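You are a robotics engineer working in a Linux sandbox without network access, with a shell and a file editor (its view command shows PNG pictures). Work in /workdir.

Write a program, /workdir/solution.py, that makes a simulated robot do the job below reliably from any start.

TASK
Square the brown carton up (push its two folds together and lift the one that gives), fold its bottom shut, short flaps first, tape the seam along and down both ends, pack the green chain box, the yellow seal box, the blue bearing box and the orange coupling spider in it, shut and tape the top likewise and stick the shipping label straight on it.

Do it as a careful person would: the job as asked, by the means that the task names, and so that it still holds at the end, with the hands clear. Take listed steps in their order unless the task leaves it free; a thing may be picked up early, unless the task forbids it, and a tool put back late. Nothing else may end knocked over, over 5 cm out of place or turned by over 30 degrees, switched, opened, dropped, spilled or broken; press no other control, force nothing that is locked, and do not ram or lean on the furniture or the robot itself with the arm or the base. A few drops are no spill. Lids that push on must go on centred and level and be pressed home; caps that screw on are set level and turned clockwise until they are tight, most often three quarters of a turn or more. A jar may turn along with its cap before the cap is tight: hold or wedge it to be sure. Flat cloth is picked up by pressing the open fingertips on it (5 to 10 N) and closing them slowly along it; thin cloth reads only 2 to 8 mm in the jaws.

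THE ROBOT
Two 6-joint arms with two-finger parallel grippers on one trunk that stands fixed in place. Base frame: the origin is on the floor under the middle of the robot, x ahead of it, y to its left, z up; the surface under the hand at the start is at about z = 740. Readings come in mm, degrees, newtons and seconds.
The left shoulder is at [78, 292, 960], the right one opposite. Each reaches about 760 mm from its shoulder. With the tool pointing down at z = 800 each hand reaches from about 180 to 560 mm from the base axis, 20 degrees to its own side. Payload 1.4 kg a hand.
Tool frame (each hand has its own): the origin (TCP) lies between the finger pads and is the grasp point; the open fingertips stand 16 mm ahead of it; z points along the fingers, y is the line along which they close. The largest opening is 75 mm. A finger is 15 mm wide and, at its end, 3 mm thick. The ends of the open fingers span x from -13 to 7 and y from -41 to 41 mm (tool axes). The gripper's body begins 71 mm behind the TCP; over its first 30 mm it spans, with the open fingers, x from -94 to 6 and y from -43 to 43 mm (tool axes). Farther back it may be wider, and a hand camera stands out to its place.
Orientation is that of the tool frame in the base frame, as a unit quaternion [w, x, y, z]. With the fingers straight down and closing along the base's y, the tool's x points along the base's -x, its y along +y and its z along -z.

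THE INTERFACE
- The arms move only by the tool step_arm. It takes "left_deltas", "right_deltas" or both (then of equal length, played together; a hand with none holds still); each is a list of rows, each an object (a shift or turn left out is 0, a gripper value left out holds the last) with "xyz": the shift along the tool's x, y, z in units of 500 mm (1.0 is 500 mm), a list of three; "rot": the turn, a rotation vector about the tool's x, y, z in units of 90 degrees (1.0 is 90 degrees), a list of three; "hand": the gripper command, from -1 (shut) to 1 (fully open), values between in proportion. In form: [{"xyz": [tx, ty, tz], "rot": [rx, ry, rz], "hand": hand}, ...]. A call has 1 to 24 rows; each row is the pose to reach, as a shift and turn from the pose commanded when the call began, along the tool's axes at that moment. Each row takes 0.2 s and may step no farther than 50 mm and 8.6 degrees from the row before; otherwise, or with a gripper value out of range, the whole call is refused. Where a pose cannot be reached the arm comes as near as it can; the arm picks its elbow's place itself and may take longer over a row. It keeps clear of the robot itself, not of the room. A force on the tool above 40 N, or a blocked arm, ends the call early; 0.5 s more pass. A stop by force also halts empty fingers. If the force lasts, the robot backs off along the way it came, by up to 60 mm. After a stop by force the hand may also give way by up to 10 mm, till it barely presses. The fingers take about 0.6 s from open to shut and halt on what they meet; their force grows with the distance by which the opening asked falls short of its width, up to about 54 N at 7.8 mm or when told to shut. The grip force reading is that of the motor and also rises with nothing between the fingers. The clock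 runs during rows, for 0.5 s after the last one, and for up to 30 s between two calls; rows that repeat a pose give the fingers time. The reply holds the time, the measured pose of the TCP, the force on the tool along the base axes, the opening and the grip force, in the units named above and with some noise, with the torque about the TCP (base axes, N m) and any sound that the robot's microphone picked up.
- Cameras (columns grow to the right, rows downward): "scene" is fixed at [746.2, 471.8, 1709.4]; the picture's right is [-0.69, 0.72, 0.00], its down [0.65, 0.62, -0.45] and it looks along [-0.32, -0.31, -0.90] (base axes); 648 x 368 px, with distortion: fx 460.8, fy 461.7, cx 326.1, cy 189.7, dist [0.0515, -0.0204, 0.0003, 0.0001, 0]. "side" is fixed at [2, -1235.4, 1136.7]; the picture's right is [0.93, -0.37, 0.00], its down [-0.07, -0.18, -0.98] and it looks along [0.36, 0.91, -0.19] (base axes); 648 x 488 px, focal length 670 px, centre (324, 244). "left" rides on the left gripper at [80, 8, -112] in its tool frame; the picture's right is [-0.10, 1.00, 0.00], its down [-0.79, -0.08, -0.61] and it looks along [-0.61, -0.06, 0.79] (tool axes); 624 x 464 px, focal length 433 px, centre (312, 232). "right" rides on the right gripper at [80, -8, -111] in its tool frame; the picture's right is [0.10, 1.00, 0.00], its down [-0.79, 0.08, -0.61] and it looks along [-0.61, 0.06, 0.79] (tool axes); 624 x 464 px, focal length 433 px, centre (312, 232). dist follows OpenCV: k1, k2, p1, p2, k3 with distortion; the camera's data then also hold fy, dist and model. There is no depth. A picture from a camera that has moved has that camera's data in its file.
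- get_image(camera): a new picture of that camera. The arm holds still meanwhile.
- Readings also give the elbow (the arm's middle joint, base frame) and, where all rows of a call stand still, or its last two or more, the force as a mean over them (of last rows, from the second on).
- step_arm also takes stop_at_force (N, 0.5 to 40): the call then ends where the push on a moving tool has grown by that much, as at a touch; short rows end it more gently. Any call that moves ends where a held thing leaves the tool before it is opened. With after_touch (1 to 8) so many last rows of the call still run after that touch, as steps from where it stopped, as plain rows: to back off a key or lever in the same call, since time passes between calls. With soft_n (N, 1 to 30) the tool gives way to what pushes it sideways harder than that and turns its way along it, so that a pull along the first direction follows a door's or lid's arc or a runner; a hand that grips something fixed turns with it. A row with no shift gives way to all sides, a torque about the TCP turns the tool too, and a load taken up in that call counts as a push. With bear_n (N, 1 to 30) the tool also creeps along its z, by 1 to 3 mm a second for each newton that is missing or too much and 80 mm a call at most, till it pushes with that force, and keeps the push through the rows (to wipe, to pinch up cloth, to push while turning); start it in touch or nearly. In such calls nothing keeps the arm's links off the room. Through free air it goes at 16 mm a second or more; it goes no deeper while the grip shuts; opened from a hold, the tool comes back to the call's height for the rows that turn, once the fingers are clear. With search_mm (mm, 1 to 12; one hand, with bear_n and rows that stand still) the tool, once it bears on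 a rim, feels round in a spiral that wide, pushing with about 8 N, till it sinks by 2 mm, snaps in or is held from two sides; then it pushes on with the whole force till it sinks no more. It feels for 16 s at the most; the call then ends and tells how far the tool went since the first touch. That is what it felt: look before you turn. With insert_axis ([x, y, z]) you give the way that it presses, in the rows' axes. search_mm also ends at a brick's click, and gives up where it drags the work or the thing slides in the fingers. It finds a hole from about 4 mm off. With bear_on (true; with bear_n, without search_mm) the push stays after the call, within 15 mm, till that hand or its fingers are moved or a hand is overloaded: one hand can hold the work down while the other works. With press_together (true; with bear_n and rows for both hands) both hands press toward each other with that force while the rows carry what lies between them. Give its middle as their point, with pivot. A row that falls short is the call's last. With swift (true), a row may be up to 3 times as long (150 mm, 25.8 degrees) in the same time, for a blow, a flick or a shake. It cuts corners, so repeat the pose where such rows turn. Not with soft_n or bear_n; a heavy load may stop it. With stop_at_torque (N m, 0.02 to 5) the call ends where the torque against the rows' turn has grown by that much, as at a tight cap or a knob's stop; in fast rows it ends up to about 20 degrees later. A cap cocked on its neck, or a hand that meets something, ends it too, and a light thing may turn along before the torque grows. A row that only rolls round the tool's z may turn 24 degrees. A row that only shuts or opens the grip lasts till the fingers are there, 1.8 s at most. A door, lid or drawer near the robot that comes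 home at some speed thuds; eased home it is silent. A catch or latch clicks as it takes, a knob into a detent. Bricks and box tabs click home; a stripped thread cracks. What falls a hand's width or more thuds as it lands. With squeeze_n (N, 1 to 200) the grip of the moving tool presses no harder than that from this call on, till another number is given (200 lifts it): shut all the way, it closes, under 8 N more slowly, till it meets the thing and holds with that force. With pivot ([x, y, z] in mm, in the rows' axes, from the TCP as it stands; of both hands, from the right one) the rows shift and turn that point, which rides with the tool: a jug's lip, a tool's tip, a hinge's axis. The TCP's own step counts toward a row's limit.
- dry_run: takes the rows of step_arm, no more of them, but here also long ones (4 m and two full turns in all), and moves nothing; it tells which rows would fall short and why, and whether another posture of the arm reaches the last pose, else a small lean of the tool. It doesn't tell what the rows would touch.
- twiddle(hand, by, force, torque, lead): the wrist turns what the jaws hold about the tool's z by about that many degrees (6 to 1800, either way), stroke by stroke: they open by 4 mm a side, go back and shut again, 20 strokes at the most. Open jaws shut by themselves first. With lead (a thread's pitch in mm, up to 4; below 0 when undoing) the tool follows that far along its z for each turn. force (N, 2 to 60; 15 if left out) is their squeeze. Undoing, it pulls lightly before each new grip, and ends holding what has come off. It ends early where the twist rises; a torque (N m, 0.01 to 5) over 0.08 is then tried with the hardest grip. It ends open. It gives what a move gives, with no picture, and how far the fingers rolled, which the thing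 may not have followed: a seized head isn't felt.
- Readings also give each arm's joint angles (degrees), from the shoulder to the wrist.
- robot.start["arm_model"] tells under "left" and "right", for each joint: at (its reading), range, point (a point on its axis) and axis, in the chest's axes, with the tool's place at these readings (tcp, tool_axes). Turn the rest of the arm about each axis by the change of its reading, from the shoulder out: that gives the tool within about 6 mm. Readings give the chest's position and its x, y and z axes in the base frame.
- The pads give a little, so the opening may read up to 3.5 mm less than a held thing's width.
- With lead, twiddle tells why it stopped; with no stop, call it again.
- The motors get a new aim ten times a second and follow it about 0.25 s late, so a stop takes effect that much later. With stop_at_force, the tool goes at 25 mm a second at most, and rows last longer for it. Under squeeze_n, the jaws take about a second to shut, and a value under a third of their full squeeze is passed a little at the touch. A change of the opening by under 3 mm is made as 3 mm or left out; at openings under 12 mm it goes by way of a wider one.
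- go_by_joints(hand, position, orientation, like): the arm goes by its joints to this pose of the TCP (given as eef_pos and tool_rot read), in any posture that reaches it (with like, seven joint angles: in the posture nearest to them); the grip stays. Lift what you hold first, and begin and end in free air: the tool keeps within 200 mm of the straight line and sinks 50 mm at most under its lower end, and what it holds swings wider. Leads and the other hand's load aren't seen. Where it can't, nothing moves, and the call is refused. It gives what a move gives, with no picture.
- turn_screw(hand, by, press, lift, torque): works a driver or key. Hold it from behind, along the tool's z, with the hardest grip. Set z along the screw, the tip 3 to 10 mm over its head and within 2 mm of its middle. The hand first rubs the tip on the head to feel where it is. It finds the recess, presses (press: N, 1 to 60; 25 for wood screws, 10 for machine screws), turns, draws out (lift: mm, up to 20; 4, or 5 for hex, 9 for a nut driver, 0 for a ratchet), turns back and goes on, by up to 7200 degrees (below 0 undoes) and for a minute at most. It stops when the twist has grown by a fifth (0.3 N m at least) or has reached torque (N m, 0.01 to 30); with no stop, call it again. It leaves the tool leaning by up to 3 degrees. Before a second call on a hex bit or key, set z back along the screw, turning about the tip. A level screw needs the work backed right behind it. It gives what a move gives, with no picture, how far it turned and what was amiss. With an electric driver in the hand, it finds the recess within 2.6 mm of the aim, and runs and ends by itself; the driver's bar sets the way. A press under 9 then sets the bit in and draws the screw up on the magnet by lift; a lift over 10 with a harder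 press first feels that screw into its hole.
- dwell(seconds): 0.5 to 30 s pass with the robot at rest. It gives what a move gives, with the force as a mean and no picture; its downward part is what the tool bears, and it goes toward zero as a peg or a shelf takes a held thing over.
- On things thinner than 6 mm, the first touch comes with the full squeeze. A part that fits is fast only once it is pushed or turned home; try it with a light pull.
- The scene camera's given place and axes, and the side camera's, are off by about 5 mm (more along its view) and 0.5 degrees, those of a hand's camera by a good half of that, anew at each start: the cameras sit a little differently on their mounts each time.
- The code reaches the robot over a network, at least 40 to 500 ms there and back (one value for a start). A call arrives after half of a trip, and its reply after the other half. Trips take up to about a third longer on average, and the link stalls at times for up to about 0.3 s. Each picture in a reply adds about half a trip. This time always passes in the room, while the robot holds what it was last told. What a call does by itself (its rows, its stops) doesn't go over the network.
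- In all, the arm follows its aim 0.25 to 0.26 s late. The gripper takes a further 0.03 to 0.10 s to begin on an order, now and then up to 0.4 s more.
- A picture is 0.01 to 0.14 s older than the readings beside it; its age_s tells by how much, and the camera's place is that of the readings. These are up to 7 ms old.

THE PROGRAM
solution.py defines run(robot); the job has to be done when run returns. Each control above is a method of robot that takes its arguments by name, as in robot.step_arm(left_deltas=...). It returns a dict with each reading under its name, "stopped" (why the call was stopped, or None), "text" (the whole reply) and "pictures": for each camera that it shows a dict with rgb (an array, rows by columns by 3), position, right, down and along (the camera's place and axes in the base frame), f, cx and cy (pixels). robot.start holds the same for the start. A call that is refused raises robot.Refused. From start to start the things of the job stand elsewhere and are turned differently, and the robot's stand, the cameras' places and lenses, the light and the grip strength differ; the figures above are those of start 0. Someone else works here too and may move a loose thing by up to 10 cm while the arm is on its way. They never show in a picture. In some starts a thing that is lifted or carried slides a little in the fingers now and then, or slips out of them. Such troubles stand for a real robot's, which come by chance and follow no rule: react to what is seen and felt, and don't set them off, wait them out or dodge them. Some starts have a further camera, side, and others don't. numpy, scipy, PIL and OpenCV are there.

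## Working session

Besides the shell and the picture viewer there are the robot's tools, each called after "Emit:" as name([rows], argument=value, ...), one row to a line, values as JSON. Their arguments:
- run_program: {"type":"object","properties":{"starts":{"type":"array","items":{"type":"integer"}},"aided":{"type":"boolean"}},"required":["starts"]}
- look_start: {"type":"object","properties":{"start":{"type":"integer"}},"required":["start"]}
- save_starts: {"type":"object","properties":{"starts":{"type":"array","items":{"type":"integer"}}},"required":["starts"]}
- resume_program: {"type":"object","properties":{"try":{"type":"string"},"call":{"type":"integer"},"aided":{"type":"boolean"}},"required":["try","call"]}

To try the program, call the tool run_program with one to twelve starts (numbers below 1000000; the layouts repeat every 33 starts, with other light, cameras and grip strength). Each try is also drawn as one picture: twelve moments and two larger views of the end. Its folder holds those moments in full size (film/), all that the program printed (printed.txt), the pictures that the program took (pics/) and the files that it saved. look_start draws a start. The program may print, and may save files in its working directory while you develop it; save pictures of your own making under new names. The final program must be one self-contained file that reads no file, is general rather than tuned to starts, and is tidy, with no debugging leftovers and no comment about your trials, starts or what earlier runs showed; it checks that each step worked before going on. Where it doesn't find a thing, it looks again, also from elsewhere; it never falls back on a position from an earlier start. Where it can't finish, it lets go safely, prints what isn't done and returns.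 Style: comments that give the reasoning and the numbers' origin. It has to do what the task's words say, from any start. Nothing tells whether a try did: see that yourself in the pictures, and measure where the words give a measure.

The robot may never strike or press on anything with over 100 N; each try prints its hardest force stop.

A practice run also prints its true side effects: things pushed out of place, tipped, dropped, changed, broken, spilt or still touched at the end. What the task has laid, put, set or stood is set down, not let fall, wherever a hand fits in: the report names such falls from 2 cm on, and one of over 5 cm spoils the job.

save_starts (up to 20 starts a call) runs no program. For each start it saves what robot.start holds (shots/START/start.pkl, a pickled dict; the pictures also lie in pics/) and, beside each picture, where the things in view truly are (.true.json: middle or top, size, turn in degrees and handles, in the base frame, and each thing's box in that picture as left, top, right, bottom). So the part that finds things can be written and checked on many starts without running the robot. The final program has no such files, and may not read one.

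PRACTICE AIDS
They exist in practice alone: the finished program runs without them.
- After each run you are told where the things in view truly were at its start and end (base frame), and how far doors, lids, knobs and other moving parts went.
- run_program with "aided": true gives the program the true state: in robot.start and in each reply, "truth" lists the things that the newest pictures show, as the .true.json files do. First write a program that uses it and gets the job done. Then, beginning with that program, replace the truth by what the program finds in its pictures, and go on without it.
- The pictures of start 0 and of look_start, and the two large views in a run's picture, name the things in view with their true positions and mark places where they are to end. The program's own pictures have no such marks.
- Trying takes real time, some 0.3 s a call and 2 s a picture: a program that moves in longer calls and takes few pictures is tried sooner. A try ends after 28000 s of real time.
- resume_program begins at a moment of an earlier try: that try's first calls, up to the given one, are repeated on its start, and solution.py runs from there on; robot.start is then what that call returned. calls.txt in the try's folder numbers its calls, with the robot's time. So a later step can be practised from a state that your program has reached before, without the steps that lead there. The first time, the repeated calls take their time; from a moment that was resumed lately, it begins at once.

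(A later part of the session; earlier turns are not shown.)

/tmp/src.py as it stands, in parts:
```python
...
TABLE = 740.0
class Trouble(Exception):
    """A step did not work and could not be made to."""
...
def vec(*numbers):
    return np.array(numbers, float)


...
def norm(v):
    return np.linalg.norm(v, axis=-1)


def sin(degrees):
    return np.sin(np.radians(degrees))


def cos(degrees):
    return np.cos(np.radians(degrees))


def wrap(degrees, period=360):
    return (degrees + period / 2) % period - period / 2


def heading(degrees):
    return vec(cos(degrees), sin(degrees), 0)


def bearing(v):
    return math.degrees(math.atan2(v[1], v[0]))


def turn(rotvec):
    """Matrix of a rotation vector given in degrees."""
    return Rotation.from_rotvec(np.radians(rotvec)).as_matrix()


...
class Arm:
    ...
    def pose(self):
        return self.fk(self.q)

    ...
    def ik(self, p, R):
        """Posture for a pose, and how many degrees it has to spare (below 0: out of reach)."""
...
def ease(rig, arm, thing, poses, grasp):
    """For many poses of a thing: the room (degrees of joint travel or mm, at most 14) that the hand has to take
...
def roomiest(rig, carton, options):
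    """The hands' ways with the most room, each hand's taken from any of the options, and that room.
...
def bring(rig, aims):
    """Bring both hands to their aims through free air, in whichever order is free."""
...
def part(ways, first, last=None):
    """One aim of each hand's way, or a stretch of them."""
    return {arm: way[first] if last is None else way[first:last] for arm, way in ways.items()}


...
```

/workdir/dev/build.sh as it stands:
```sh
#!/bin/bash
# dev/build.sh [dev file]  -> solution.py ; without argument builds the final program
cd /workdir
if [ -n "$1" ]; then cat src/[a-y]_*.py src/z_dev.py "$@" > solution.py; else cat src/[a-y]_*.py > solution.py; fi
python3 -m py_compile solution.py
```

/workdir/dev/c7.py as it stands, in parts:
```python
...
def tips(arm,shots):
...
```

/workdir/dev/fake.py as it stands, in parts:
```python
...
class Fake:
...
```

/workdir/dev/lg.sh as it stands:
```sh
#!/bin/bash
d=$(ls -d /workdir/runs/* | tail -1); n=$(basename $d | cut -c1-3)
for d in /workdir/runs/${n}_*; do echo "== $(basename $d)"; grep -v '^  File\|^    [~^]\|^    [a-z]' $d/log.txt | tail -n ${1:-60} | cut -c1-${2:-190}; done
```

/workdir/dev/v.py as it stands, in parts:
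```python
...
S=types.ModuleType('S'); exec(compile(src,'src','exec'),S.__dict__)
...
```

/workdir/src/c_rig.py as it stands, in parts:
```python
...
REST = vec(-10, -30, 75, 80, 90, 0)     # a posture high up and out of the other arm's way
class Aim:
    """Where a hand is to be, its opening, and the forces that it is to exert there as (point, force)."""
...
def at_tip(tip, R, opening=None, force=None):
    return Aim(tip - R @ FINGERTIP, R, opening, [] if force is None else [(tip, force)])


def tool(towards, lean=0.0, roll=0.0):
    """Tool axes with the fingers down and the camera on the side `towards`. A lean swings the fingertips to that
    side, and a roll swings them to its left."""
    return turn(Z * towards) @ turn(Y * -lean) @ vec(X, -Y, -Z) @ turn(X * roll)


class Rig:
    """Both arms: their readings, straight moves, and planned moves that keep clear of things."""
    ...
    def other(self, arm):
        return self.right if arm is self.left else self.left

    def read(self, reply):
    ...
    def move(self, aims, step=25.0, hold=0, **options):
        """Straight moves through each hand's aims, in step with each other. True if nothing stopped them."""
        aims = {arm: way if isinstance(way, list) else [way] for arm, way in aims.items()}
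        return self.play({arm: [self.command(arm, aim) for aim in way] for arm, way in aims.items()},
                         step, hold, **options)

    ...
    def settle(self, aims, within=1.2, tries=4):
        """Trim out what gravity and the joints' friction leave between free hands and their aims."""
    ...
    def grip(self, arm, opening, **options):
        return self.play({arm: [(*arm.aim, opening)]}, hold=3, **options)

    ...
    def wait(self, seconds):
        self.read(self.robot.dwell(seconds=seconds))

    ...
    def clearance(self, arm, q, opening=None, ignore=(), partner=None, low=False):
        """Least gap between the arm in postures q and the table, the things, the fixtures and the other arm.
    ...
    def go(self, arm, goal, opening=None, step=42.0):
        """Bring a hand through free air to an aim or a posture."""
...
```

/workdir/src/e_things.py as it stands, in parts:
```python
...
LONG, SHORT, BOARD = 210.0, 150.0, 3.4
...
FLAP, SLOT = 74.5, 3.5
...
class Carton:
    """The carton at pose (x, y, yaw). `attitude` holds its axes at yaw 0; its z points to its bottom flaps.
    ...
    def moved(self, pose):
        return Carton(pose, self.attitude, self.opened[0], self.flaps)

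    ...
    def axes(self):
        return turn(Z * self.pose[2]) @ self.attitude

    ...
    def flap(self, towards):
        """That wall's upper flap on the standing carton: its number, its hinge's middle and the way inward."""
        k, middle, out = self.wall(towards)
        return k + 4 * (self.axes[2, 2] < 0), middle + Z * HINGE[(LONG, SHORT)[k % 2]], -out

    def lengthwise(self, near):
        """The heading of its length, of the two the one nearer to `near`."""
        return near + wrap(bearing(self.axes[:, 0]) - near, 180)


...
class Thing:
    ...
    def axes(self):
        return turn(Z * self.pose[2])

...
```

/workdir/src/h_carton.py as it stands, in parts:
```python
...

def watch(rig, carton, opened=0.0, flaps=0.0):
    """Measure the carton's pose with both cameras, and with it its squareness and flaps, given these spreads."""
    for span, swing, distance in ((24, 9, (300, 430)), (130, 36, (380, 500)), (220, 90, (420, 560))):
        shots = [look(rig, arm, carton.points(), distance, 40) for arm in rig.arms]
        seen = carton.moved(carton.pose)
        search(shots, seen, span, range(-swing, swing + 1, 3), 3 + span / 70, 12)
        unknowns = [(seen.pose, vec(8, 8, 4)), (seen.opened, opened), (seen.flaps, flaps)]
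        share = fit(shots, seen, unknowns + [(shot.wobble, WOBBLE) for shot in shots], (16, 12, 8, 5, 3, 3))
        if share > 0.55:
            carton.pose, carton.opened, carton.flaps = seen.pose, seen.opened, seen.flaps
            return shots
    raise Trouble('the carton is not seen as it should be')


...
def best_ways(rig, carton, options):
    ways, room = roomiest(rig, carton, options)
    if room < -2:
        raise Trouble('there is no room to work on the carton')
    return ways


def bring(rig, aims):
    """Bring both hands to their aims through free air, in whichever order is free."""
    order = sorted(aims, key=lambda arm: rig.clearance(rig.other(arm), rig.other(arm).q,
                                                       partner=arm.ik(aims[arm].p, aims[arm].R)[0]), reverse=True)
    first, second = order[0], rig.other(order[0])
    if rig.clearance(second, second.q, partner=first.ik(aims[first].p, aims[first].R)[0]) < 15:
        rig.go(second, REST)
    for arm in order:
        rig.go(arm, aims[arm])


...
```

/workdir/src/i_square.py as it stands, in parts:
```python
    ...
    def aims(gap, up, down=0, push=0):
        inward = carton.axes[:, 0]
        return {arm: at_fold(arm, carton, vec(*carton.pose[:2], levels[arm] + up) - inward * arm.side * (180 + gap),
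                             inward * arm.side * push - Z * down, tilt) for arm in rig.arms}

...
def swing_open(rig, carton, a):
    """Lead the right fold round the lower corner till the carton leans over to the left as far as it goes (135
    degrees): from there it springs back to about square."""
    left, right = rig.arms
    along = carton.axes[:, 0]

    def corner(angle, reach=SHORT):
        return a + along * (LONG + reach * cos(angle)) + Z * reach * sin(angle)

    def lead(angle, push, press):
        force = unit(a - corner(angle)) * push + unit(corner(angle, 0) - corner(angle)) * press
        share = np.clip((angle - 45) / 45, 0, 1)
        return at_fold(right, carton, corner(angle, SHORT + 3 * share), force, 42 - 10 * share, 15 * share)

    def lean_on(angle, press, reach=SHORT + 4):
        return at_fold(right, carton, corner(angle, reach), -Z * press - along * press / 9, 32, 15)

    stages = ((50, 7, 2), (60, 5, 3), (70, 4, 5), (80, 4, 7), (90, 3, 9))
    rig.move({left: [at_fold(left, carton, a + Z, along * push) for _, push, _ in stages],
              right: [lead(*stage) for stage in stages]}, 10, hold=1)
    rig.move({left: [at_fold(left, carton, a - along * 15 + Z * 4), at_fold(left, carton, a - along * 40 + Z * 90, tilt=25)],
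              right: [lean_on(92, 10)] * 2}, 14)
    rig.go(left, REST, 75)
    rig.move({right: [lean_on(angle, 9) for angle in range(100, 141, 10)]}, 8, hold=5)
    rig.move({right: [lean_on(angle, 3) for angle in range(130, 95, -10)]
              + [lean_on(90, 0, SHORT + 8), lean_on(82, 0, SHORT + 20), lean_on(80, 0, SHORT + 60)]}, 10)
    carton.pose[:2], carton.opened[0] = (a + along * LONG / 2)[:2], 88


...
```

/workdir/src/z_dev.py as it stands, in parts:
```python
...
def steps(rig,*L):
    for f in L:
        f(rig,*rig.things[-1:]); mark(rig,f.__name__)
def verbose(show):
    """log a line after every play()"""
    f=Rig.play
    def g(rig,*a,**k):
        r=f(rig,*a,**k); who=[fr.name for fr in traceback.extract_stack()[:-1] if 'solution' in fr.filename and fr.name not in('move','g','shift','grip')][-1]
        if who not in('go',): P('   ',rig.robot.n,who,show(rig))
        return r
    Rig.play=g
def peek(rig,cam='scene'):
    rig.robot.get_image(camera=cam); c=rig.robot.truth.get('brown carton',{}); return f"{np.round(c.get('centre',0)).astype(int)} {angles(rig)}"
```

```bash
cd /workdir && python3 - <<'E'
p='src/i_square.py'; s=open(p).read()
s=s.replace("""for angle in range(100, 141, 10)]}, 8, hold=5)
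""","""for angle in range(100, 141, 10)]}, 8)
    rig.wait(7)
""")
open(p,'w').write(s)
E
cat > src/j_tip.py <<'E'


def tipping(rig, carton, place, lean, pitch, nearer):
    """Ways to take the carton between both hands by its left and right walls, turn it over by a quarter, near side
    up, and set it down at a place; and the carton as it then lies. The open fingertips bear on four points, so that
    it cannot swing. `nearer` moves them toward the side that ends on top."""
    start, across = carton.middle, bearing(carton.wall(Y)[2])
    corners = carton.corners() - start

    def turned(share):
        return turn(Z * (90 - across) * share) @ turn(heading(across) * 90 * share)

    def aim(arm, share, rise, gap=0, force=0):
        _, wall, out = carton.wall(Y * arm.side)
        spin = turned(share)
        middle = vec(*(start + (place - start) * share)[:2], TABLE + rise - (corners @ spin[2]).min())
        R = spin @ turn(heading(across) * -pitch) @ tool(across + 90 - 90 * arm.side, -lean)
        point = middle + spin @ (wall - start + out * (BOARD / 2 + gap) + heading(across + 90) * nearer)
        # Leaning so, the fingers touch with the back corners of their tips.
        return Aim(point - R @ vec(-5, 0, 16), R, 50, [(point, -spin @ out * force)])

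    ways = {arm: [aim(arm, 0, 30, 40), aim(arm, 0, 0, 14), aim(arm, 0, 0, 0, 1), aim(arm, 0, 0, 0, 8)]
            + [aim(arm, share, 20, 0, 8) for share in np.linspace(0, 1, 10)]
            + [aim(arm, 1, -2, 0, 8), aim(arm, 1, -1, 2), aim(arm, 1, 0, 20), aim(arm, 1, 40, 45)] for arm in rig.arms}
    return ways, Carton((*place[:2], 0), turned(1) @ carton.axes, carton.opened[0], carton.flaps)


def tip_over(rig, carton, places, nearer=0):
    """Turn the carton over by a quarter, to the first of these places that the hands reach with ease."""
    best = (-2, None, None)
    for place in places:
        options = [tipping(rig, carton, place, lean, pitch, nearer) for lean in (66, 74) for pitch in (55, 65, 45, 75)]
        ways, room = roomiest(rig, carton, [ways for ways, _ in options])
        if room > best[0] + 2:
            best = room, ways, options[0][1]
        if room > 8:
            break
    _, ways, after = best
    if ways is None:
        raise Trouble('there is no room to turn the carton over')
    bring(rig, part(ways, 0))
    rig.move(part(ways, 1), 15)
    rig.settle(part(ways, 1), 2.5, 2)
    rig.move(part(ways, 2, 4), 8, hold=1)
    rig.move(part(ways, 4, -4), 14, hold=1)
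    rig.move(part(ways, -4), 5, hold=1)
    rig.move(part(ways, -3, 99), 10)
    carton.pose, carton.attitude = after.pose, after.attitude
E
cat > dev/t3.py <<'E'
from v import *
globals().update({k:v for k,v in S.__dict__.items() if not k.startswith('__')})
from fake import Fake
import time
rig=Rig(Fake(0))
def show(nm,c,Ws,nearer):
    o=nm
    for W in Ws:
        t0=time.time()
        opts=[(tipping(rig,c,vec(W,20,740),lean,pitch,nearer),lean,pitch) for lean in (66,74,82) for pitch in (55,65,45,75,35)]
        ways,room=roomiest(rig,c,[o_[0][0] for o_ in opts])
        o+=f' |{W}: {room:.0f} '+str([(l,p) for a in rig.arms for (w,_),l,p in opts if w[a] is ways[a]]).replace(' ','')
    print(o,round(time.time()-t0,1)); return opts[0][0][1]
for W in (430,470):
    c=Carton((W+5,130,-90),opened=88); c=show(f'{W} tip1',c,(400,430,450,470),0)
    c=c.moved((W,20,70)); c.flaps[:4]=90; c=show('  tip2',c,(380,400,420,440),0)
    for W2 in (400,430): c=c.moved((W2,20,0)); show(f'  tip3 from {W2}',c,(400,430,450,470),20)
E
cd dev; python3 t3.py
```

```text
430 tip1 |400: -33 [(66,35),(74,55)] |430: -40 [(66,45),(66,65)] |450: -40 [(66,45),(66,65)] |470: -45 [(66,45),(66,65)] 0.2
  tip2 |380: -23 [(66,35),(66,45)] |400: -23 [(66,35),(74,45)] |420: -28 [(66,45),(66,55)] |440: -28 [(66,45),(66,55)] 0.2
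  tip3 from 400 |400: 8 [(66,55),(66,55)] |430: 2 [(74,55),(66,55)] |450: -2 [(74,55),(66,55)] |470: -4 [(74,65),(74,55)] 0.2
  tip3 from 430 |400: 8 [(66,55),(66,55)] |430: 3 [(74,65),(66,55)] |450: 3 [(74,65),(66,55)] |470: 3 [(74,65),(74,55)] 0.2
470 tip1 |400: -30 [(66,35),(66,65)] |430: -31 [(66,45),(66,65)] |450: -36 [(66,55),(74,65)] |470: -36 [(66,55),(74,65)] 0.2
  tip2 |380: -24 [(66,35),(66,55)] |400: -24 [(66,35),(66,55)] |420: -28 [(66,45),(66,55)] |440: -28 [(66,45),(66,55)] 0.2
  tip3 from 400 |400: 8 [(66,55),(66,55)] |430: 2 [(74,55),(66,55)] |450: -2 [(74,55),(66,55)] |470: -4 [(74,65),(74,55)] 0.2
  tip3 from 430 |400: 8 [(66,55),(66,55)] |430: 3 [(74,65),(66,55)] |450: 3 [(74,65),(66,55)] |470: 3 [(74,65),(74,55)] 0.2
```

```bash
cd /workdir/dev && cat > t4.py <<'E'
from v import *
globals().update({k:v for k,v in S.__dict__.items() if not k.startswith('__')})
from fake import Fake
rig=Rig(Fake(0)); rng=np.random.default_rng(0)
# tool = turn(axis*-pitch) @ tool(outward,-lean) @ turn(Z*spin)
G=[(l,p,s) for l in (32,40,50,60,66,74,82,90) for p in range(-30,151,10) for s in range(-180,180,15)]
def pts(w):
    P=[(x,sy*(w/2+t),z) for sy in(1,-1) for x,z,t in((7,-55,25),(-40,-18,13),(-94,-42,22),(-94,-70,30))]
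    P+=[(x,y,z) for x in(-94,6) for y in(-43,43) for z in(-71,-101)]+[(105,y,-120) for y in(-25,25)]
    return np.array(P,float),np.array([(x,sy*(w/2+3),16) for sy in(1,-1) for x in(-5,7)],float)
def ev(c,place,nearer,w,rise=15):
    start,across=c.middle,bearing(c.wall(Y)[2]); corners=c.corners()-start; res={}
    for arm in rig.arms:
        _,wall,out=c.wall(Y*arm.side)
        R0=np.array([turn(heading(across)*-p)@tool(across+90-90*arm.side,-l)@turn(Z*s) for l,p,s in G])
        body,tips=pts(w); n=-np.einsum('nij,i->nj',R0,out)
        d=n@tips.T; gap=d.max(1)-(n@body.T).max(1)
        skew=np.abs(n[:,1])
        sp=np.full(len(G),99.); 
        for share in np.linspace(0,1,7):
            spin=turn(Z*(90-across)*share)@turn(heading(across)*90*share)
            m=vec(*(start+(place-start)*share)[:2],TABLE+rise*(0<share<1)-(corners@spin[2]).min())
            pt=m+spin@(wall-start+heading(across+90)*nearer); R=spin@R0
            q,s=arm.ik(pt-R@vec(0,0,16),R); sp=np.minimum(sp,s)
            ok=sp>0
            if ok.any(): sp[ok]=np.minimum(sp[ok],rig.clearance(arm,q[ok],w,partner=REST,low=True))
        sp=np.where((gap>4)&((skew<0.02)|(w==0)),sp,-99)
        res[arm.name]=sp
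    return res
def show(nm,c,W,nearer,y=20):
    o=nm+f' ->{W}'
    for w in (50,0):
        r=ev(c,vec(W,y,740),nearer,w)
        for h in r: o+=f' | {h[0]}{w}: '+' '.join(f'{r[h][k]:.0f}{G[k]}'.replace(' ','') for k in np.argsort(-r[h])[:2])
    print(o)
for W in (430,470):
    c=Carton((W+5,130,-90),opened=88)
    for W1 in (400,440): show(f'{W} tip1',c,W1,0)
    c=tipping(rig,c,vec(W,20,740),66,55,0)[1]
    c=c.moved((W,20,70)); c.flaps[:4]=90
    for W1 in (400,440): show(f'{W} tip2',c,W1,0)
    c=tipping(rig,c,vec(W-30,20,740),66,55,0)[1]; show(f'{W-30} tip3',c,W,20)
E
python3 t4.py
```

```text
430 tip1 ->400 | l50: -3(74,30,-180) -7(66,30,-180) | r50: 3(82,60,15) -0(82,30,0) | l0: 23(50,70,-120) 22(50,70,-135) | r0: 24(60,60,105) 23(60,60,120)
430 tip1 ->440 | l50: -10(82,30,-180) -11(74,30,-180) | r50: 3(82,60,15) -0(82,30,0) | l0: 21(50,70,-165) 21(50,70,-180) | r0: 20(60,60,150) 20(66,60,135)
430 tip2 ->400 | l50: 20(50,60,-180) 20(50,70,-180) | r50: 18(60,50,0) 14(66,40,0) | l0: 31(40,70,-165) 29(40,70,-150) | r0: 23(60,50,120) 22(60,50,105)
430 tip2 ->440 | l50: 21(50,70,-180) 20(50,80,-180) | r50: 14(66,50,0) 9(60,50,0) | l0: 24(50,70,-135) 24(50,80,-105) | r0: 18(60,60,75) 18(40,70,105)
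400 tip3 ->430 | l50: 14(66,50,0) 14(60,60,-180) | r50: 17(60,50,0) 17(66,50,0) | l0: 24(60,60,-120) 23(60,60,-105) | r0: 23(60,60,90) 23(60,60,105)
470 tip1 ->400 | l50: -3(74,30,-180) -7(66,30,-180) | r50: 6(82,70,15) 5(82,60,15) | l0: 24(50,70,-120) 24(50,70,-135) | r0: 26(60,60,150) 26(60,60,135)
470 tip1 ->440 | l50: -11(74,30,-180) -16(66,30,-180) | r50: 6(82,70,15) 5(82,60,15) | l0: 22(50,70,-180) 21(50,70,-165) | r0: 21(60,60,165) 21(60,60,150)
470 tip2 ->400 | l50: 20(50,60,-180) 20(50,70,-180) | r50: 21(60,50,0) 16(66,50,0) | l0: 31(40,70,-165) 29(40,70,-150) | r0: 25(50,60,120) 25(40,70,75)
470 tip2 ->440 | l50: 21(50,70,-180) 20(50,80,-180) | r50: 17(66,50,0) 13(60,60,0) | l0: 25(50,80,-75) 25(50,80,-60) | r0: 23(60,60,90) 22(60,60,75)
440 tip3 ->470 | l50: 16(60,60,-180) 15(50,60,-180) | r50: 14(60,60,0) 13(66,50,0) | l0: 21(60,60,-180) 20(60,60,-165) | r0: 21(60,60,165) 20(60,60,120)
```

```bash
cd /workdir && python3 - <<'E'
p='src/j_tip.py'; s=open(p).read()
s=s.replace("tool(across + 90 - 90 * arm.side, -lean)","tool(across + 90 + 90 * arm.side * np.sign(lean), lean)")
s=s.replace("""        # Leaning so, the fingers touch with the back corners of their tips.
        return Aim(point - R @ vec(-5, 0, 16), R, 50,""","""        # The tips touch with their front corners if the camera is above them, else with their back ones.
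        return Aim(point - R @ vec(1 + 6 * np.sign(lean), 0, 16), R, 50,""")
s=s.replace("[aim(arm, 0, 30, 40), aim(arm, 0, 0, 14),","[aim(arm, 0, 0, 32), aim(arm, 0, 0, 14),")
s=s.replace("aim(arm, share, 20, 0, 8)","aim(arm, share, 16, 0, 8)")
s=s.replace("aim(arm, 1, -1, 2), aim(arm, 1, 0, 20), aim(arm, 1, 40, 45)]","aim(arm, 1, -1, 2), aim(arm, 1, 0, 15), aim(arm, 1, 0, 30)]")
s=s.replace("for lean in (66, 74) for pitch in (55, 65, 45, 75)]","for lean in (52, 60, -62, -68) for pitch in (60, 50, 70, 40, 80)]")
open(p,'w').write(s)
E
cd dev; sed -i 's/for lean in (66,74,82) for pitch in (55,65,45,75,35)/for lean in (52,60,-62,-68) for pitch in (60,50,70,40,80)/' t3.py; python3 t3.py
```

```text
430 tip1 |400: 8 [(52,70),(-62,60)] |430: 8 [(52,70),(-62,60)] |450: 8 [(52,70),(-62,60)] |470: 7 [(52,70),(60,60)] 0.3
  tip2 |380: 12 [(52,60),(-68,40)] |400: 12 [(52,60),(-62,50)] |420: 10 [(52,60),(-62,50)] |440: 6 [(52,70),(-68,50)] 0.3
  tip3 from 400 |400: 14 [(52,50),(-62,50)] |430: 14 [(52,60),(-68,50)] |450: 13 [(52,60),(-68,50)] |470: 11 [(52,60),(52,60)] 0.3
  tip3 from 430 |400: 15 [(52,60),(-62,50)] |430: 15 [(52,60),(-68,50)] |450: 13 [(52,60),(-68,50)] |470: 11 [(52,60),(52,60)] 0.3
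470 tip1 |400: 15 [(52,70),(-62,60)] |430: 14 [(52,70),(-68,60)] |450: 11 [(52,70),(-68,60)] |470: 11 [(52,80),(52,70)] 0.4
  tip2 |380: 15 [(52,60),(-62,50)] |400: 15 [(52,60),(-62,50)] |420: 13 [(52,60),(-68,50)] |440: 11 [(52,70),(-68,50)] 0.3
  tip3 from 400 |400: 14 [(52,50),(-62,50)] |430: 14 [(52,60),(-68,50)] |450: 13 [(52,60),(-68,50)] |470: 11 [(52,60),(52,60)] 0.3
  tip3 from 430 |400: 15 [(52,60),(-62,50)] |430: 15 [(52,60),(-68,50)] |450: 13 [(52,60),(-68,50)] |470: 11 [(52,60),(52,60)] 0.3
```

```bash
cd /workdir && cat dev/e9.py dev/e10.py dev/e11.py dev/e12.py | cut -c1-230; cat dev/d4.py | cut -c1-200
```

```text
FROM='020_start1/short'
def graspB(al): return frame([S(al),0,-Co(al)],x=[Co(al),0,S(al)])
def main(robot,b):
    b.move(left=(b.cmd['left'][0]+V(20,0,70),None),right=(b.cmd['right'][0]+V(20,0,70),None))
    c,R=rep(b,'start')
    ex=unit(R[:,0]*[1,1,0]); ey=np.cross(Z,ex); top=c+Z*51
    u=unit(ex*1.2+ey); RL=frame(u*S(52)-Z*Co(52),x=-u); RR=rot(ex,5)@frame(-ex*S(45)-Z*Co(45),x=-ey)
    def one(h,a,r,M,off=5,pit=8,top=top):
        sg=1 if h=='left' else -1; Rt=RL if sg>0 else rot(ex,pit)@frame(-ex*S(45)-Z*Co(45),x=-ey)
        i=ey*sg; al=i*S(a)+Z*Co(a); n=i*Co(a)-Z*S(a)
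        return ffp(b,h,top-i*75-ex*(45-sg*5)+al*r-n*off,Rt,M/r*1000*(n-0.1*al))+(0,)
    HS=('left','right')
    for h in HS: goto(b,h,*one(h,0,100,0,off=30,pit=22))
    b.move(**{h:one(h,0,57,0,off=25) for h in HS})
    b.move(**{h:one(h,0,57,.05) for h in HS},step=6)
    M={h:.2 for h in HS}; A={h:0 for h in HS}
    for it in range(22):
        b.move(**{h:one(h,min(A[h]+5,min(A.values())+12,89),57-12*min(1,A[h]/60),M[h],off=8,top=(top+c+Z*51)/2) for h in HS},step=6)
        c1,_=rep(b,f'it{it} {list(M.values())}',('scene','side'))
        for h,sg in(('left',1),('right',-1)):
            p,Rm=b.pose(h); t=p+Rm@V(1,0,16)-(c1+Z*51-ey*sg*75); b.P('    tip',h,round(t@ey*sg),round(t[2]))
        top=c1+Z*51
        for h,k in(('left','front'),('right','back')):
            a=robot.truth[f'brown carton {k} bottom flap']['now']
            if a<A[h]+3 and a<min(A.values())+8: M[h]=round(M[h]+.08,2)
            if a>A[h]+9: M[h]=round(M[h]-.06,2)
            A[h]=a
        if np.linalg.norm(c1-c)>40: return
        if min(A.values())>84: break
    top=c1+Z*51
    mark(b,'long')
    b.move(left=ffp(b,'left',top-ex*55+Z*4,RL,-Z*8)+(75,),step=3,hold=3); rep(b,'straddle')
    b.move(left=ffp(b,'left',top-ex*55+Z*4,RL,-Z*20)+(75,),step=5,hold=1)
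    b.move(right=(b.cmd['right'][0]+V(0,-30,60),None)); rep(b,'held',('scene','side','left')); mark(b,'held')
    if min(robot.truth[f'brown carton {k} bottom flap']['now'] for k in('front','back'))<80: return
    G=rot(Z,9); H=V(409,-239,769); grip=H+G@V(42,0,-4); Rt=grasp(10)
    goto(b,'right',grip+Z*120,G@Rt,60); b.move(right=(grip,None),step=12,hold=2); b.move(right=(None,None,0),hold=5)
    b.move(right=(grip+Z*70,None),step=15)
    G2=rot(Z,80); g2=V(575,-285,765)
    b.move(right=(g2+Z*70,G2@Rt)); b.move(right=(g2+Z*3,None),step=6,hold=2); b.move(right=(None,None,60),hold=4); p=b.pose('right')[0]
    b.move(right=(g2+Z*80,None)); rep(b,'parked',('scene','side','right')); g=robot.fresh.get('red tape gun'); b.P(g,p)
    if g: G2=rot(Z,g['yaw']); g2=V(*g['handles'][0])+G2@V(42,0,-4)
    Rt=graspB(10)
    goto(b,'right',g2+Z*70,G2@Rt,60); b.move(right=(g2,None),step=12,hold=2); b.move(right=(None,None,0),hold=5); rep(b,'regrasp',('scene','side','right'))
    b.move(right=(g2+V(-60,0,200),None),step=15); rep(b,'lifted'); b.P(robot.fresh.get('red tape gun'),b.pose('right')); mark(b,'gun')
FROM='026_start1/held'
def main(robot,b):
    p,R=b.pose('left'); b.move(left=(p,R),step=15); b.move(left=(p+V(0,20,70),R))
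    c,R=rep(b,'free')
    ex=unit(R[:,0]*[1,1,0]); ey=np.cross(Z,ex); top=c+Z*54.5; d=-ex
    RL=frame(ex*S(25)-Z*Co(25),x=-ex)
    goto(b,'left',tip(top+d*65+Z*80,RL),RL,58)
    b.move(left=(tip(top+d*65+Z*35,RL),RL),step=10)
    b.move(left=ffp(b,'left',top+d*65,RL,-Z*14),step=5); rep(b,'closed')
    G=rot(Z,9); H=V(409,-239,769); grip=H+G@V(42,0,-4); Rt=grasp(10)
    goto(b,'right',grip+Z*120,G@Rt,60); b.move(right=(grip,None),step=12,hold=2); b.move(right=(None,None,0),hold=5)
    b.move(right=(grip+Z*70,None),step=15)
    G2=rot(Z,80); g2=V(575,-285,765)
    b.move(right=(g2+Z*70,G2@Rt)); b.move(right=(g2+Z*3,None),step=6,hold=2); b.move(right=(None,None,60),hold=4)
    b.move(right=(g2+Z*80,None)); rep(b,'parked',('scene','side','right')); g=robot.fresh.get('red tape gun')
    G2=rot(Z,g['yaw']); o=V(*g['handles'][0])-G2@V(-122,-24,0); g2=o+G2@V(-85,-24,-2)
    Rt=graspB(15)
    goto(b,'right',g2+Z*70,G2@Rt,60); b.move(right=(g2,None),step=12,hold=2); b.move(right=(None,None,0),hold=5)
    p,R=b.pose('right'); b.st['grasp']=(G2.T@(p-o),G2.T@R); grep(b,'regrasp')
    b.move(right=(g2+V(-60,0,200),None),step=15); grep(b,'lifted')
    G=gunframe(d,10); ro=top-d*(105+45)-Z*45
    goto(b,'right',*gunff(b,ro+V(0,-80,40),G)); grep(b,'upright')
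    b.move(right=gunff(b,ro,G),step=15,hold=2); grep(b,'before',('scene','side','right','left'))
    b.st.update(top=top,d=d); mark(b,'gun')
FROM='027_start1/gun'
def gservo(b,ro,G,F=V(0,0,0),n=2,step=8):
    for k in range(n):
        cor=b.st.get('cor',V(0,0,0))
        b.move(right=gunff(b,ro+cor,G,F,3.6),step=step)
        if b.last['right_grip_width']<10: raise RuntimeError('gun lost')
        e=ro-gunnow(b)[0]
        if F.any(): u=unit(F); e=e-u*(e@u)
        b.st['cor']=cor+np.clip(e*0.6,-8,8)
def main(robot,b):
    c,R=rep(b,'start'); ex=unit(R[:,0]*[1,1,0]); d=-ex; top=c+Z*54.5+X*6
    G=gunframe(d,10); cams=('scene','side','left')
    gservo(b,top-d*128-Z*45,G,n=2,step=5); grep(b,'low',cams)
    gservo(b,top-d*120.5-Z*45,G,d*1.5); grep(b,'touch',cams)
    gservo(b,top-d*120.5-Z*45,G,d*4); grep(b,'press',cams); mark(b,'press')
    gservo(b,top-d*120.5-Z*25,G,d*4); grep(b,'up20',cams)
    gservo(b,top-d*120.5-Z*5,G,d*3); grep(b,'up40',cams)
    gservo(b,top-d*117+Z*8.5,G,unit(d-Z)*3); grep(b,'edge',cams)
    gservo(b,top-d*100+Z*12,G,-Z*5); grep(b,'top',cams)
    gservo(b,top-d*60+Z*12,G,-Z*5); grep(b,'top2',cams)
    gservo(b,top-d*20+Z*12,G,-Z*5); grep(b,'top3',cams); mark(b,'mid')
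FROM='029_start1/press'
def main(robot,b):
    c,R=rep(b,'start'); ex=unit(R[:,0]*[1,1,0]); d=-ex; top=c+Z*54.5+X*8
    G=gunframe(d,10); cams=('scene','side','left')
    gservo(b,top-d*119-Z*5,G,d*2.5,step=5)
    gservo(b,top-d*117+Z*14,G,d*1.5); grep(b,'edge',cams)
    gservo(b,top-d*98+Z*12,G,-Z*1,n=1); gservo(b,top-d*90+Z*12,G,-Z*4,n=1); grep(b,'top',cams)
    gservo(b,top-d*50+Z*12,G,-Z*5)
    gservo(b,top-d*10+Z*12,G,-Z*5); grep(b,'top3',cams); mark(b,'mid')
    p,R=b.pose('left'); b.move(left=(p,R),step=8); b.move(left=(p+V(0,40,30),R)); b.move(left=(p+V(0,170,40),R)); grep(b,'released',cams)
    gservo(b,top+d*40+Z*12,G,-Z*5); grep(b,'top4',cams)
    gservo(b,top+d*90+Z*12,G,-Z*5); grep(b,'top5',cams); mark(b,'end')
from v import *
from fake import Fake
globals().update({k:v for k,v in S.__dict__.items() if not k.startswith('__')})
rig=Rig(Fake(0)); L,R_=rig.arms
print(tool(180,-20,30)[:,2])
def gun_axes(d,lam):
    x=-Z*cos(lam)-heading(d)*sin(lam); return frame(np.cross(Z,heading(d)),x=x)
def gun_aim(roller,G,al=15,gx=-85):
    return Aim(roller+G@(vec(gx,-26,26-29)-ROLLER),G@tool(0,al),22)
def gunballs(al=15,gx=-85):
    B=[(x,-26,0,20) for x in(-170,-140,-110,-80)]+[(30*cos(a),30*sin(a),0,38) for a in range(0,360,60)]+[(70,-45,0,30),(100,-52,0,26)]
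    B=vec(*B); B[:,:3]=(B[:,:3]-vec(gx,-26,-3))@tool(0,al); return B
for W in (380,420,465):
  for d in (120,135,150,160,170):
    o=f'W{W} d{d}: '
    for yc in(-40,0,40):
      for H in (180,106):
        top=vec(W,yc,740+H); D=heading(d); R_.load=gunballs()
        path=[(-135,-45,15),(-120,-45,15),(-120,12,15),(-60,12,12),(-10,12,10)]
        w=[gun_aim(top+D*a+Z*z,gun_axes(d,l)) for a,z,l in path]
        hold=at_tip(top+D*80,tool(d,-35),58)
        s1=rig.room({R_:w,L:[hold]*len(w)})
        path=[(-10,12,10),(50,12,30),(105,12,48),(120,0,48),(120,-45,48),(150,-50,48),(160,-55,25),(160,-55,10)]
        w=[gun_aim(top+D*a+Z*z,gun_axes(d,l)) for a,z,l in path]
        best=max((min(rig.room({R_:w,L:[at_tip(top+D*a+heading(d-90)*55,tool(d+h,-p,r),0)]*len(w)})),a,h,p,r) for a in(-60,0) for h in (0,-45,-90) for p in(0,20,40) for r in(0,25,45))
        o+=f'| y{yc} H{H} {s1[0]:.0f},{s1[1]:.0f} {rig.room({R_:w})[0]:.0f},{rig.room({R_:w})[1]:.0f} {best[0]:.0f} '
    print(o)
```

```bash
cd /workdir && cat > src/k_flaps.py <<'E'


def turning(rig, carton, place, seam, side, lean, shift):
    """The left hand's way to take the standing carton by a long flap and slide it to a place and a heading."""
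    start, was = carton.middle, carton.lengthwise(seam)
    _, hinge, _ = carton.flap(heading(was + side))

    def aim(share, up, opening):
        spin = turn(Z * (seam - was) * share)
        tip = hinge - start + Z * (FLAP - 26 + up) + heading(was) * shift
        middle = vec(*(start + (place - start) * share)[:2], start[2])
        return at_tip(middle + spin @ tip, spin @ tool(was, -lean), opening)

    return {rig.left: [aim(0, 60, 36), aim(0, 0, 36)] + [aim(share, 0, 0) for share in np.linspace(0, 1, 8)]
            + [aim(1, 0, 36), aim(1, 60, 36)]}


def turn_to(rig, carton, place, seam):
    """Bring the standing carton to a place, with its length along the heading `seam`."""
    for _ in range(4):
        spin = wrap(seam - carton.lengthwise(seam))
        if abs(spin) < 7 and norm((place - carton.middle)[:2]) < 15:
            return
        ways = best_ways(rig, carton, [turning(rig, carton, place, seam, side, lean, shift)
                                       for shift in (20, 55, -20) for lean in (35, 45, 25) for side in (90, -90)])
        bring(rig, part(ways, 0))
        rig.settle(part(ways, 0), 2.5, 2)
        rig.move(part(ways, 1), 12)
        rig.grip(rig.left, 0, squeeze_n=18)
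        rig.move(part(ways, 2, -2), 16, hold=1)
        rig.settle(part(ways, -3), 2.5, 1)
        rig.grip(rig.left, 36)
        rig.move(part(ways, -1), 15)
        carton.pose = vec(*place[:2], carton.pose[2] + spin)
        watch(rig, carton, flaps=upper_flaps(carton, 3, 3))
    raise Trouble('the carton could not be turned')


def upper_flaps(carton, long, short):
    """A value for each of the eight flaps: these for the upper ones, 0 for the lower."""
    return np.roll([long, short, long, short, 0, 0, 0, 0], 4 * int(carton.axes[2, 2] < 0))


def on_flap(hinge, inward, angle, reach, off=0.0):
    """A point on or off a flap's outer face, and the way to push there."""
    normal = inward * cos(angle) - Z * sin(angle)
    return hinge + (inward * sin(angle) + Z * cos(angle)) * reach - normal * (BOARD / 2 + off), normal


def creasing(arm, carton, overfold, pitch):
    """One hand's way to fold a short flap. A crease springs back by over 60 degrees, so the inner finger leads the
    flap into the carton, the outer one goes down outside the wall, and the two pinch the crease."""
    k, hinge, inward = carton.flap(Y * arm.side)
    near = bearing(inward) - 90 * arm.side
    R, hinge = tool(near, -pitch), hinge + heading(near) * 15
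    jaws, depth = 64, 28

    def lead(angle, off=0, force=5):
        point, normal = on_flap(hinge, inward, angle, 52, off)
        return at_tip(point - inward * (jaws / 2 + 3), R, jaws, normal * force)

    def pinch(opening, outside):
        return at_tip(hinge - Z * depth + inward * (opening / 2 - outside), R, opening, -Z * 4)

    first = max(0, carton.flaps[k] - 15)
    shut = BOARD + (BOARD + depth * sin(180 - overfold)) / cos(180 - overfold) - 2.5
    above = at_tip(hinge + Z * 115 + inward * (-55 if first < 30 else 16), R, jaws)
    return ([above, lead(first, 24 if first < 30 else 10, 0), lead(first, 6, 1)]
            + [lead(angle) for angle in np.linspace(first + 10, 100, 7)]
            + [pinch(jaws, 16), pinch(40, 7), pinch(shut, 2), pinch(40, 7), pinch(jaws, 16), lead(100, 0, 3), lead(75, 10, 0),
               at_tip(hinge + Z * 115 + inward * 16, R, jaws)])


def fold_short_flaps(rig, carton):
    """Fold both short flaps till they stay level: below 85 degrees they would jam the long ones."""
    overfold = {arm: 155 for arm in rig.arms}
    for _ in range(4):
        ways = best_ways(rig, carton, [{arm: creasing(arm, carton, overfold[arm], pitch) for arm in rig.arms}
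                                       for pitch in (17, 22)])
        bring(rig, part(ways, 0))
        rig.move(part(ways, 1), 15)
        rig.settle(part(ways, 1), 2.0, 2)
        rig.move(part(ways, 2, -7), 9, hold=1)
        rig.move(part(ways, -7, -5), 4, hold=8, squeeze_n=30)
        rig.move(part(ways, -5, 99), 10)
        numbers = {arm: carton.flap(Y * arm.side)[0] for arm in rig.arms}
        carton.flaps[list(numbers.values())] = 88
        watch(rig, carton, opened=3, flaps=upper_flaps(carton, 3, 12))
        if all(carton.flaps[k] > 85.5 for k in numbers.values()):
            return
        for arm, k in numbers.items():
            overfold[arm] = np.clip(overfold[arm] + 91 - carton.flaps[k], 130, 172)
    raise Trouble('the short flaps do not stay folded')


def fold_long_flaps(rig, carton):
    """Push both long flaps shut at once, at points just opposite, so that the forces cancel on the light carton.
    The soft arms lag by 3 mm a newton, so each step goes on from the angle reached, with the force that it took."""
    seam = carton.lengthwise(SEAM)
    flaps = {arm: carton.flap(heading(seam - 90 * arm.side)) for arm in rig.arms}

    def aim(arm, R, angle, force=0, off=0, up=0):
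        _, hinge, inward = flaps[arm]
        point, normal = on_flap(hinge + Z * up, inward, angle, 57 - 12 * min(1, angle / 60), off + 2)
        return at_tip(point, R, 0, normal * force)

    def way(arm, R):
        return [aim(arm, R, 0, 0, 30, 30), aim(arm, R, 0, 0, 14)] + [aim(arm, R, angle, 7) for angle in (0, 45, 90)]

    ways = best_ways(rig, carton, [{arm: way(arm, tool(seam, -pitch, roll * arm.side)) for arm in rig.arms}
                                   for pitch in (30, 40, 20) for roll in (40, 32, 48)])
    tools = {arm: way[0].R for arm, way in ways.items()}
    bring(rig, part(ways, 0))
    rig.move(part(ways, 1), 12)
    rig.settle(part(ways, 1), 2.0, 2)
    angle, force = 0, 2.0
    for _ in range(24):
        goal = min(90, angle + 11)
        rig.move({arm: aim(arm, R, goal, force) for arm, R in tools.items()}, 6)
        inside, high = np.mean([[(arm.tip - hinge) @ inward, (arm.tip - hinge)[2]]
                                for arm, (_, hinge, inward) in flaps.items()], 0)
        angle = math.degrees(math.atan2(inside, high)) + 4.5
        if angle > 84:
            break
        force = np.clip(force + 0.2 * (goal - angle), 2, 14)
    else:
        raise Trouble('the long flaps do not fold')
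    rig.move({arm: aim(arm, R, 92, force + 3) for arm, R in tools.items()}, 6, hold=8)
    rig.move({arm: [aim(arm, R, 70, 2), aim(arm, R, 50, 0, 6), aim(arm, R, 45, 0, 50)] for arm, R in tools.items()}, 10)
    carton.flaps[[k for k, _, _ in flaps.values()]] = 52
    watch(rig, carton, flaps=upper_flaps(carton, 12, 0))
E
python3 - <<'E'
p='/workdir/src/h_carton.py'; s=open(p).read()
s=s.replace('''def watch(''','''SEAM = 160.0     # the seam's heading for taping: the one at which the right wrist reaches the whole stroke


def watch(''',1)
s=s.replace('''    first, second = order[0], rig.other(order[0])
    if rig.clearance(second, second.q, partner=first.ik(aims[first].p, aims[first].R)[0]) < 15:
        rig.go(second, REST)
''','''    first, second = order[0], rig.other(order[0])
    if second not in aims or rig.clearance(second, second.q, partner=first.ik(aims[first].p, aims[first].R)[0]) < 15:
        rig.go(second, REST)
''')
open(p,'w').write(s)
E
cat > dev/s4.py <<'E'
FROM='036_start17/slide_flat'
def tip1(rig,carton):
    spot=rig.bench.spot
    tip_over(rig,carton,[spot,spot-X*20]); watch(rig,carton,opened=3); turn_to(rig,carton,spot,90)
def turn1(rig,carton): turn_to(rig,carton,rig.bench.spot,SEAM)
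def main(rig):
    steps(rig,square_up)
    verbose(lambda rig:f'{rig.left.tip} {rig.right.tip} g{rig.left.opening:.0f},{rig.right.opening:.0f} {peek(rig)}')
    steps(rig,tip1,fold_short_flaps,turn1,fold_long_flaps)
E
dev/build.sh dev/s4.py; cat > dev/t5.py <<'E'
from v import *
globals().update({k:v for k,v in S.__dict__.items() if not k.startswith('__')})
from fake import Fake
rig=Rig(Fake(0))
for W in (430,470):
  c=Carton((W+5,130,-90),opened=88); c=tipping(rig,c,vec(W,20,740),66,55,0)[1]
  for ph in (0,1):
    if ph: c=Carton((W,20,90),np.diag([1.,-1,-1]),90,(90,90,90,90,0,0,0,0))
    o=f'{W} {ph} short '+str([np.round(rig.room({arm:creasing(arm,c,155,p) for arm in rig.arms})) for p in (17,22)])
    o+=' turn %.0f'%roomiest(rig,c,[turning(rig,c,vec(W,20,740),160,side,lean,shift) for shift in (20,55,-20) for lean in (35,45,25) for side in (90,-90)])[1]
    c2=c.moved(c.pose+(0,0,70))
    o+=' back %.0f'%roomiest(rig,c2,[turning(rig,c2,vec(W,20,740),90,side,lean,shift) for shift in (20,55,-20) for lean in (35,45,25) for side in (90,-90)])[1]
    print(o)
E
cd dev; python3 t5.py
```

```text
430 0 short [array([ 0., 43.]), array([ 9., 43.])] turn 15 back 15
430 1 short [array([21., 43.]), array([28., 43.])] turn 15 back 15
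470 0 short [array([-12., -12.]), array([ 2., 43.])] turn 15 back 15
470 1 short [array([17., 43.]), array([25., 43.])] turn 15 back 15
```

```bash
cd /workdir && python3 - <<'E'
p='/workdir/src/k_flaps.py'; s=open(p).read()
s=s.replace("""    above = at_tip(hinge + Z * 115 + inward * (-55 if first < 30 else 16), R, jaws)
    return ([above,""","""    above, away = (at_tip(hinge + Z * 110 + inward * inside, tool(near, -pitch - 14), jaws) for inside in (-55, 16))
    return ([above if first < 30 else away,""")
s=s.replace("""lead(75, 10, 0),
               at_tip(hinge + Z * 115 + inward * 16, R, jaws)])""","""lead(75, 10, 0), away])""")
open(p,'w').write(s)
E
dev/build.sh dev/s4.py; cd dev; python3 t5.py
```

```text
430 0 short [array([22., 43.]), array([29., 43.])] turn 15 back 15
430 1 short [array([39., 43.]), array([45., 43.])] turn 15 back 15
470 0 short [array([18., 43.]), array([26., 43.])] turn 15 back 15
470 1 short [array([35., 43.]), array([43., 43.])] turn 15 back 15
```

Emit:
resume_program(try="036_start17", call=167, aided=true)

```text
start 17: the program ran to its end; ended at 347 s after 30 calls; force stops 0; side effects: none; picture: runs/040_start17/film.png
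truly, at the start (base frame, mm): brown carton middle [461.0, 97.0, 742.0], turned -66.0 degrees; green chain box middle [470.0, 394.0, 752.0], turned 174.0 degrees; brown carton inside top [421.0, 79.0, 818.0], turned -66.0 degrees; yellow seal box middle [598.0, 308.0, 755.0], turned -13.0 degrees; blue bearing box middle [627.0, 459.0, 750.0], turned -10.0 degrees; orange coupling spider middle [653.0, 94.0, 749.0], turned -169.0 degrees; shipping label middle [478.0, -413.0, 815.0], turned -58.0 degrees; brown carton back bottom flap middle [442.0, -76.0, 751.0], turned to 0.0 degrees (shut 90.0, open 0.0); brown carton front bottom flap middle [380.0, 61.0, 742.0], turned to 0.0 degrees (shut 90.0, open 0.0); brown carton left bottom flap middle [371.0, 90.0, 748.0], turned to 0.0 degrees (shut 90.0, open 0.0); brown carton right bottom flap middle [458.0, -102.0, 744.0], turned to -0.0 degrees (shut 90.0, open 0.0); brown carton back wall middle [523.0, -39.0, 751.0], turned to 178.0 degrees (shut 90.0, open 0.0); brown carton left wall middle [449.0, 125.0, 748.0], turned to 2.0 degrees (shut 90.0, open 0.0); red tape gun middle [506.0, -234.0, 769.0], turned -2.0 degrees; brown carton back top flap middle [604.0, -2.0, 751.0], turned to 0.0 degrees (shut 90.0, open 0.0); brown carton left top flap middle [526.0, 160.0, 748.0], turned to 0.0 degrees (shut 90.0, open 0.0)
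truly, at the end (base frame, mm): brown carton middle [448.0, 138.0, 742.0], turned -89.0 degrees; green chain box middle [469.0, 421.0, 752.0], turned 136.0 degrees; brown carton inside top [403.0, 137.0, 818.0], turned -89.0 degrees; yellow seal box middle [542.0, 488.0, 755.0], turned 91.0 degrees; blue bearing box middle [627.0, 459.0, 750.0], turned -10.0 degrees; orange coupling spider middle [471.0, 506.0, 749.0], turned 121.0 degrees; shipping label middle [478.0, -413.0, 815.0], turned -58.0 degrees; brown carton back bottom flap middle [361.0, -11.0, 774.0], turned to 0.0 degrees (shut 90.0, open 0.0); brown carton right bottom flap middle [366.0, -42.0, 756.0], turned to 0.1 degrees (shut 90.0, open 0.0); brown carton back wall middle [450.0, -10.0, 774.0], turned to 169.1 degrees (shut 90.0, open 0.0); brown carton left bottom flap middle [363.0, 168.0, 760.0], turned to 0.0 degrees (shut 90.0, open 0.0); brown carton left wall middle [448.0, 169.0, 760.0], turned to 10.9 degrees (shut 90.0, open 0.0); brown carton front bottom flap middle [359.0, 136.0, 742.0], turned to 0.7 degrees (shut 90.0, open 0.0); brown carton right wall middle [451.0, -41.0, 756.0], turned to 10.9 degrees (shut 90.0, open 0.0); brown carton left top flap middle [533.0, 171.0, 760.0], turned to 0.0 degrees (shut 90.0, open 0.0); brown carton front top flap middle [537.0, 139.0, 742.0], turned to 0.3 degrees (shut 90.0, open 0.0)
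truly, parts that move: brown carton back bottom flap turns from 90 (shut) to 0 (open) degrees: 0 at the start, 0 to 0 on the way, 0 at the end; brown carton front bottom flap turns from 90 (shut) to 0 (open) degrees: 0 at the start, 0 to 0.7 on the way, 0.7 at the end; brown carton left bottom flap turns from 90 (shut) to 0 (open) degrees: 0 at the start, 0 to 0 on the way, 0 at the end; brown carton right bottom flap turns from 90 (shut) to 0 (open) degrees: -0 at the start, -0 to 0.1 on the way, 0.1 at the end; brown carton back wall turns from 90 (shut) to 0 (open) degrees: 178 at the start, 132.1 to 178 on the way, 169.1 at the end; brown carton left wall turns from 90 (shut) to 0 (open) degrees: 2 at the start, 2 to 47.9 on the way, 10.9 at the end; brown carton back top flap turns from 90 (shut) to 0 (open) degrees: 0 at the start, 0 to 0 on the way, -0 at the end; brown carton left top flap turns from 90 (shut) to 0 (open) degrees: 0 at the start, 0 to 0 on the way, 0 at the end
```

```bash
cd /workdir && dev/lg.sh 90
```

```text
== 040_start17
e "solution.py", line 1759, in main
<run_path>.Trouble: the carton is not seen as it should be

MARK crash 197 t=348 real=62
```

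```bash
cd /workdir && cut -c1-170 runs/040_start17/trace.txt | head -22;  grep -n "push_folds\|swing" runs/039_start17/trace.txt | cut -c1-170
```

```text
168 296 main/steps/square_up/take_folds/bring/go L[331 230 939] F[ 2  0 -1] g75 R[ 449 -146  822] F[0 0 1] g6  
169 298 main/steps/square_up/take_folds/bring/go L[448 278 808] F[-2 -2  1] g48 R[ 449 -146  822] F[0 0 1] g6  
170 299 main/steps/square_up/take_folds/move L[449 279 764] F[-1  0  0] g30 R[ 450 -145  777] F[-1  0  1] g6  
171 300 main/steps/square_up/take_folds/settle/move L[448 278 763] F[0 0 0] g15 R[ 448 -143  774] F[ 2 -1 -1] g6  
172 301 main/steps/square_up/take_folds/settle/move L[448 277 765] F[ 0  0 -1] g0 R[ 450 -143  776] F[ 0  0 -1] g6  
173 302 main/steps/square_up/take_folds/settle/move L[448 277 765] F[-1 -1  0] g0 R[ 450 -143  778] F[0 0 0] g6  
174 303 main/steps/square_up/take_folds/settle/move L[448 277 765] F[-1  0  0] g0 R[ 446 -142  776] F[ 3  0 -1] g6  
175 304 main/steps/square_up/take_folds/move L[449 279 751] F[-2 -1  2] g0 R[ 447 -143  763] F[ 2 -1  4] g6  
176 306 main/steps/square_up/take_folds/move L[449 276 751] F[4 6 5] g0 R[ 447 -138  763] F[-2 -2  3] g6  
177 308 main/steps/square_up/take_folds/move L[447 257 752] F[2 6 1] g0 R[ 448 -122  766] F[-2 -3  1] g6  
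178 310 main/steps/square_up/push_folds/move L[446 255 758] F[ 0  8 -2] g0 R[ 447 -120  793] F[ 0 -8 -1] g5  
179 311 main/steps/square_up/push_folds/move L[446 254 758] F[ 1 10 -2] g0 R[ 446 -119  793] F[  2 -11  -1] g5  
180 313 main/steps/square_up/push_folds/move L[445 253 760] F[ 2 14 -1] g0 R[ 447 -117  795] F[  1 -13   0] g5  
181 314 main/steps/square_up/push_folds/move L[444 252 760] F[ 0 15 -2] g0 R[ 447 -116  797] F[ -2 -15   2] g5  
182 316 main/steps/square_up/push_folds/move L[443 240 771] F[-1  6 -1] g0 R[447 -99 864] F[ 3 -6  2] g6  
183 319 main/steps/square_up/move L[443 255 831] F[ 1  0 -1] g0 R[ 446 -113  924] F[ 0  0 -1] g6  
184 321 main/steps/square_up/slide_flat/watch/look/go L[292 134 993] F[ 1 -1  0] g75 R[ 446 -113  924] F[ 0  1 -1] g6  
186 323 main/steps/square_up/slide_flat/watch/look/go L[292 134 993] F[ 2 -1  1] g75 R[292   4 966] F[-1  0  0] g75  
188 329 main/steps/square_up/slide_flat/watch/look/go L[338 295 946] F[-1 -2  0] g75 R[292   4 966] F[ 0 -1  0] g75  
189 330 main/steps/square_up/slide_flat/watch/look/go L[338 295 946] F[-1 -1  1] g75 R[292   4 966] F[0 0 0] g75  
191 331 main/steps/square_up/slide_flat/watch/look/go L[338 295 946] F[ 0 -1  0] g75 R[ 268  -31 1027] F[1 2 1] g75  
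193 336 main/steps/square_up/slide_flat/watch/look/go L[ 394  322 1001] F[-1 -2  1] g75 R[ 268  -31 1027] F[0 0 1] g75  
8:180 308 main/steps/square_up/push_folds/move L[445 256 758] F[ 3  8 -1] g0 R[ 448 -120  791] F[-2 -8  1] g5  
9:182 310 main/steps/square_up/push_folds/move L[446 255 758] F[ 1 10 -1] g0 R[ 448 -119  792] F[-2 -9  1] g5  
10:184 311 main/steps/square_up/push_folds/move L[444 254 759] F[ 0 13 -2] g0 R[ 448 -117  792] F[  0 -12   1] g5  
11:186 312 main/steps/square_up/push_folds/move L[444 253 760] F[ 1 14 -1] g0 R[ 449 -116  794] F[ -2 -14   2] g5  
12:188 315 main/steps/square_up/push_folds/move L[443 242 769] F[ 0  6 -1] g0 R[ 449 -100  860] F[ 0 -7  1] g6  
13:190 319 main/steps/square_up/swing_open/move L[447 256 753] F[ 2  2 -3] g0 R[436  33 922] F[ 0 -1 12] g6  
14:192 321 main/steps/square_up/swing_open/move L[448 292 845] F[-2  0 -1] g0 R[437  36 922] F[-1 -2  9] g6  
15:194 325 main/steps/square_up/swing_open/go L[ 257  338 1240] F[ 0  1 -1] g75 R[437  36 922] F[-1 -2 10] g6  
16:195 330 main/steps/square_up/swing_open/move L[ 257  338 1240] F[ 0  1 -1] g75 R[438 153 881] F[-2 -8 20] g6  
17:197 336 main/steps/square_up/swing_open/move L[ 257  338 1240] F[ 1  1 -1] g75 R[445  -5 977] F[2 1 0] g6  
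```

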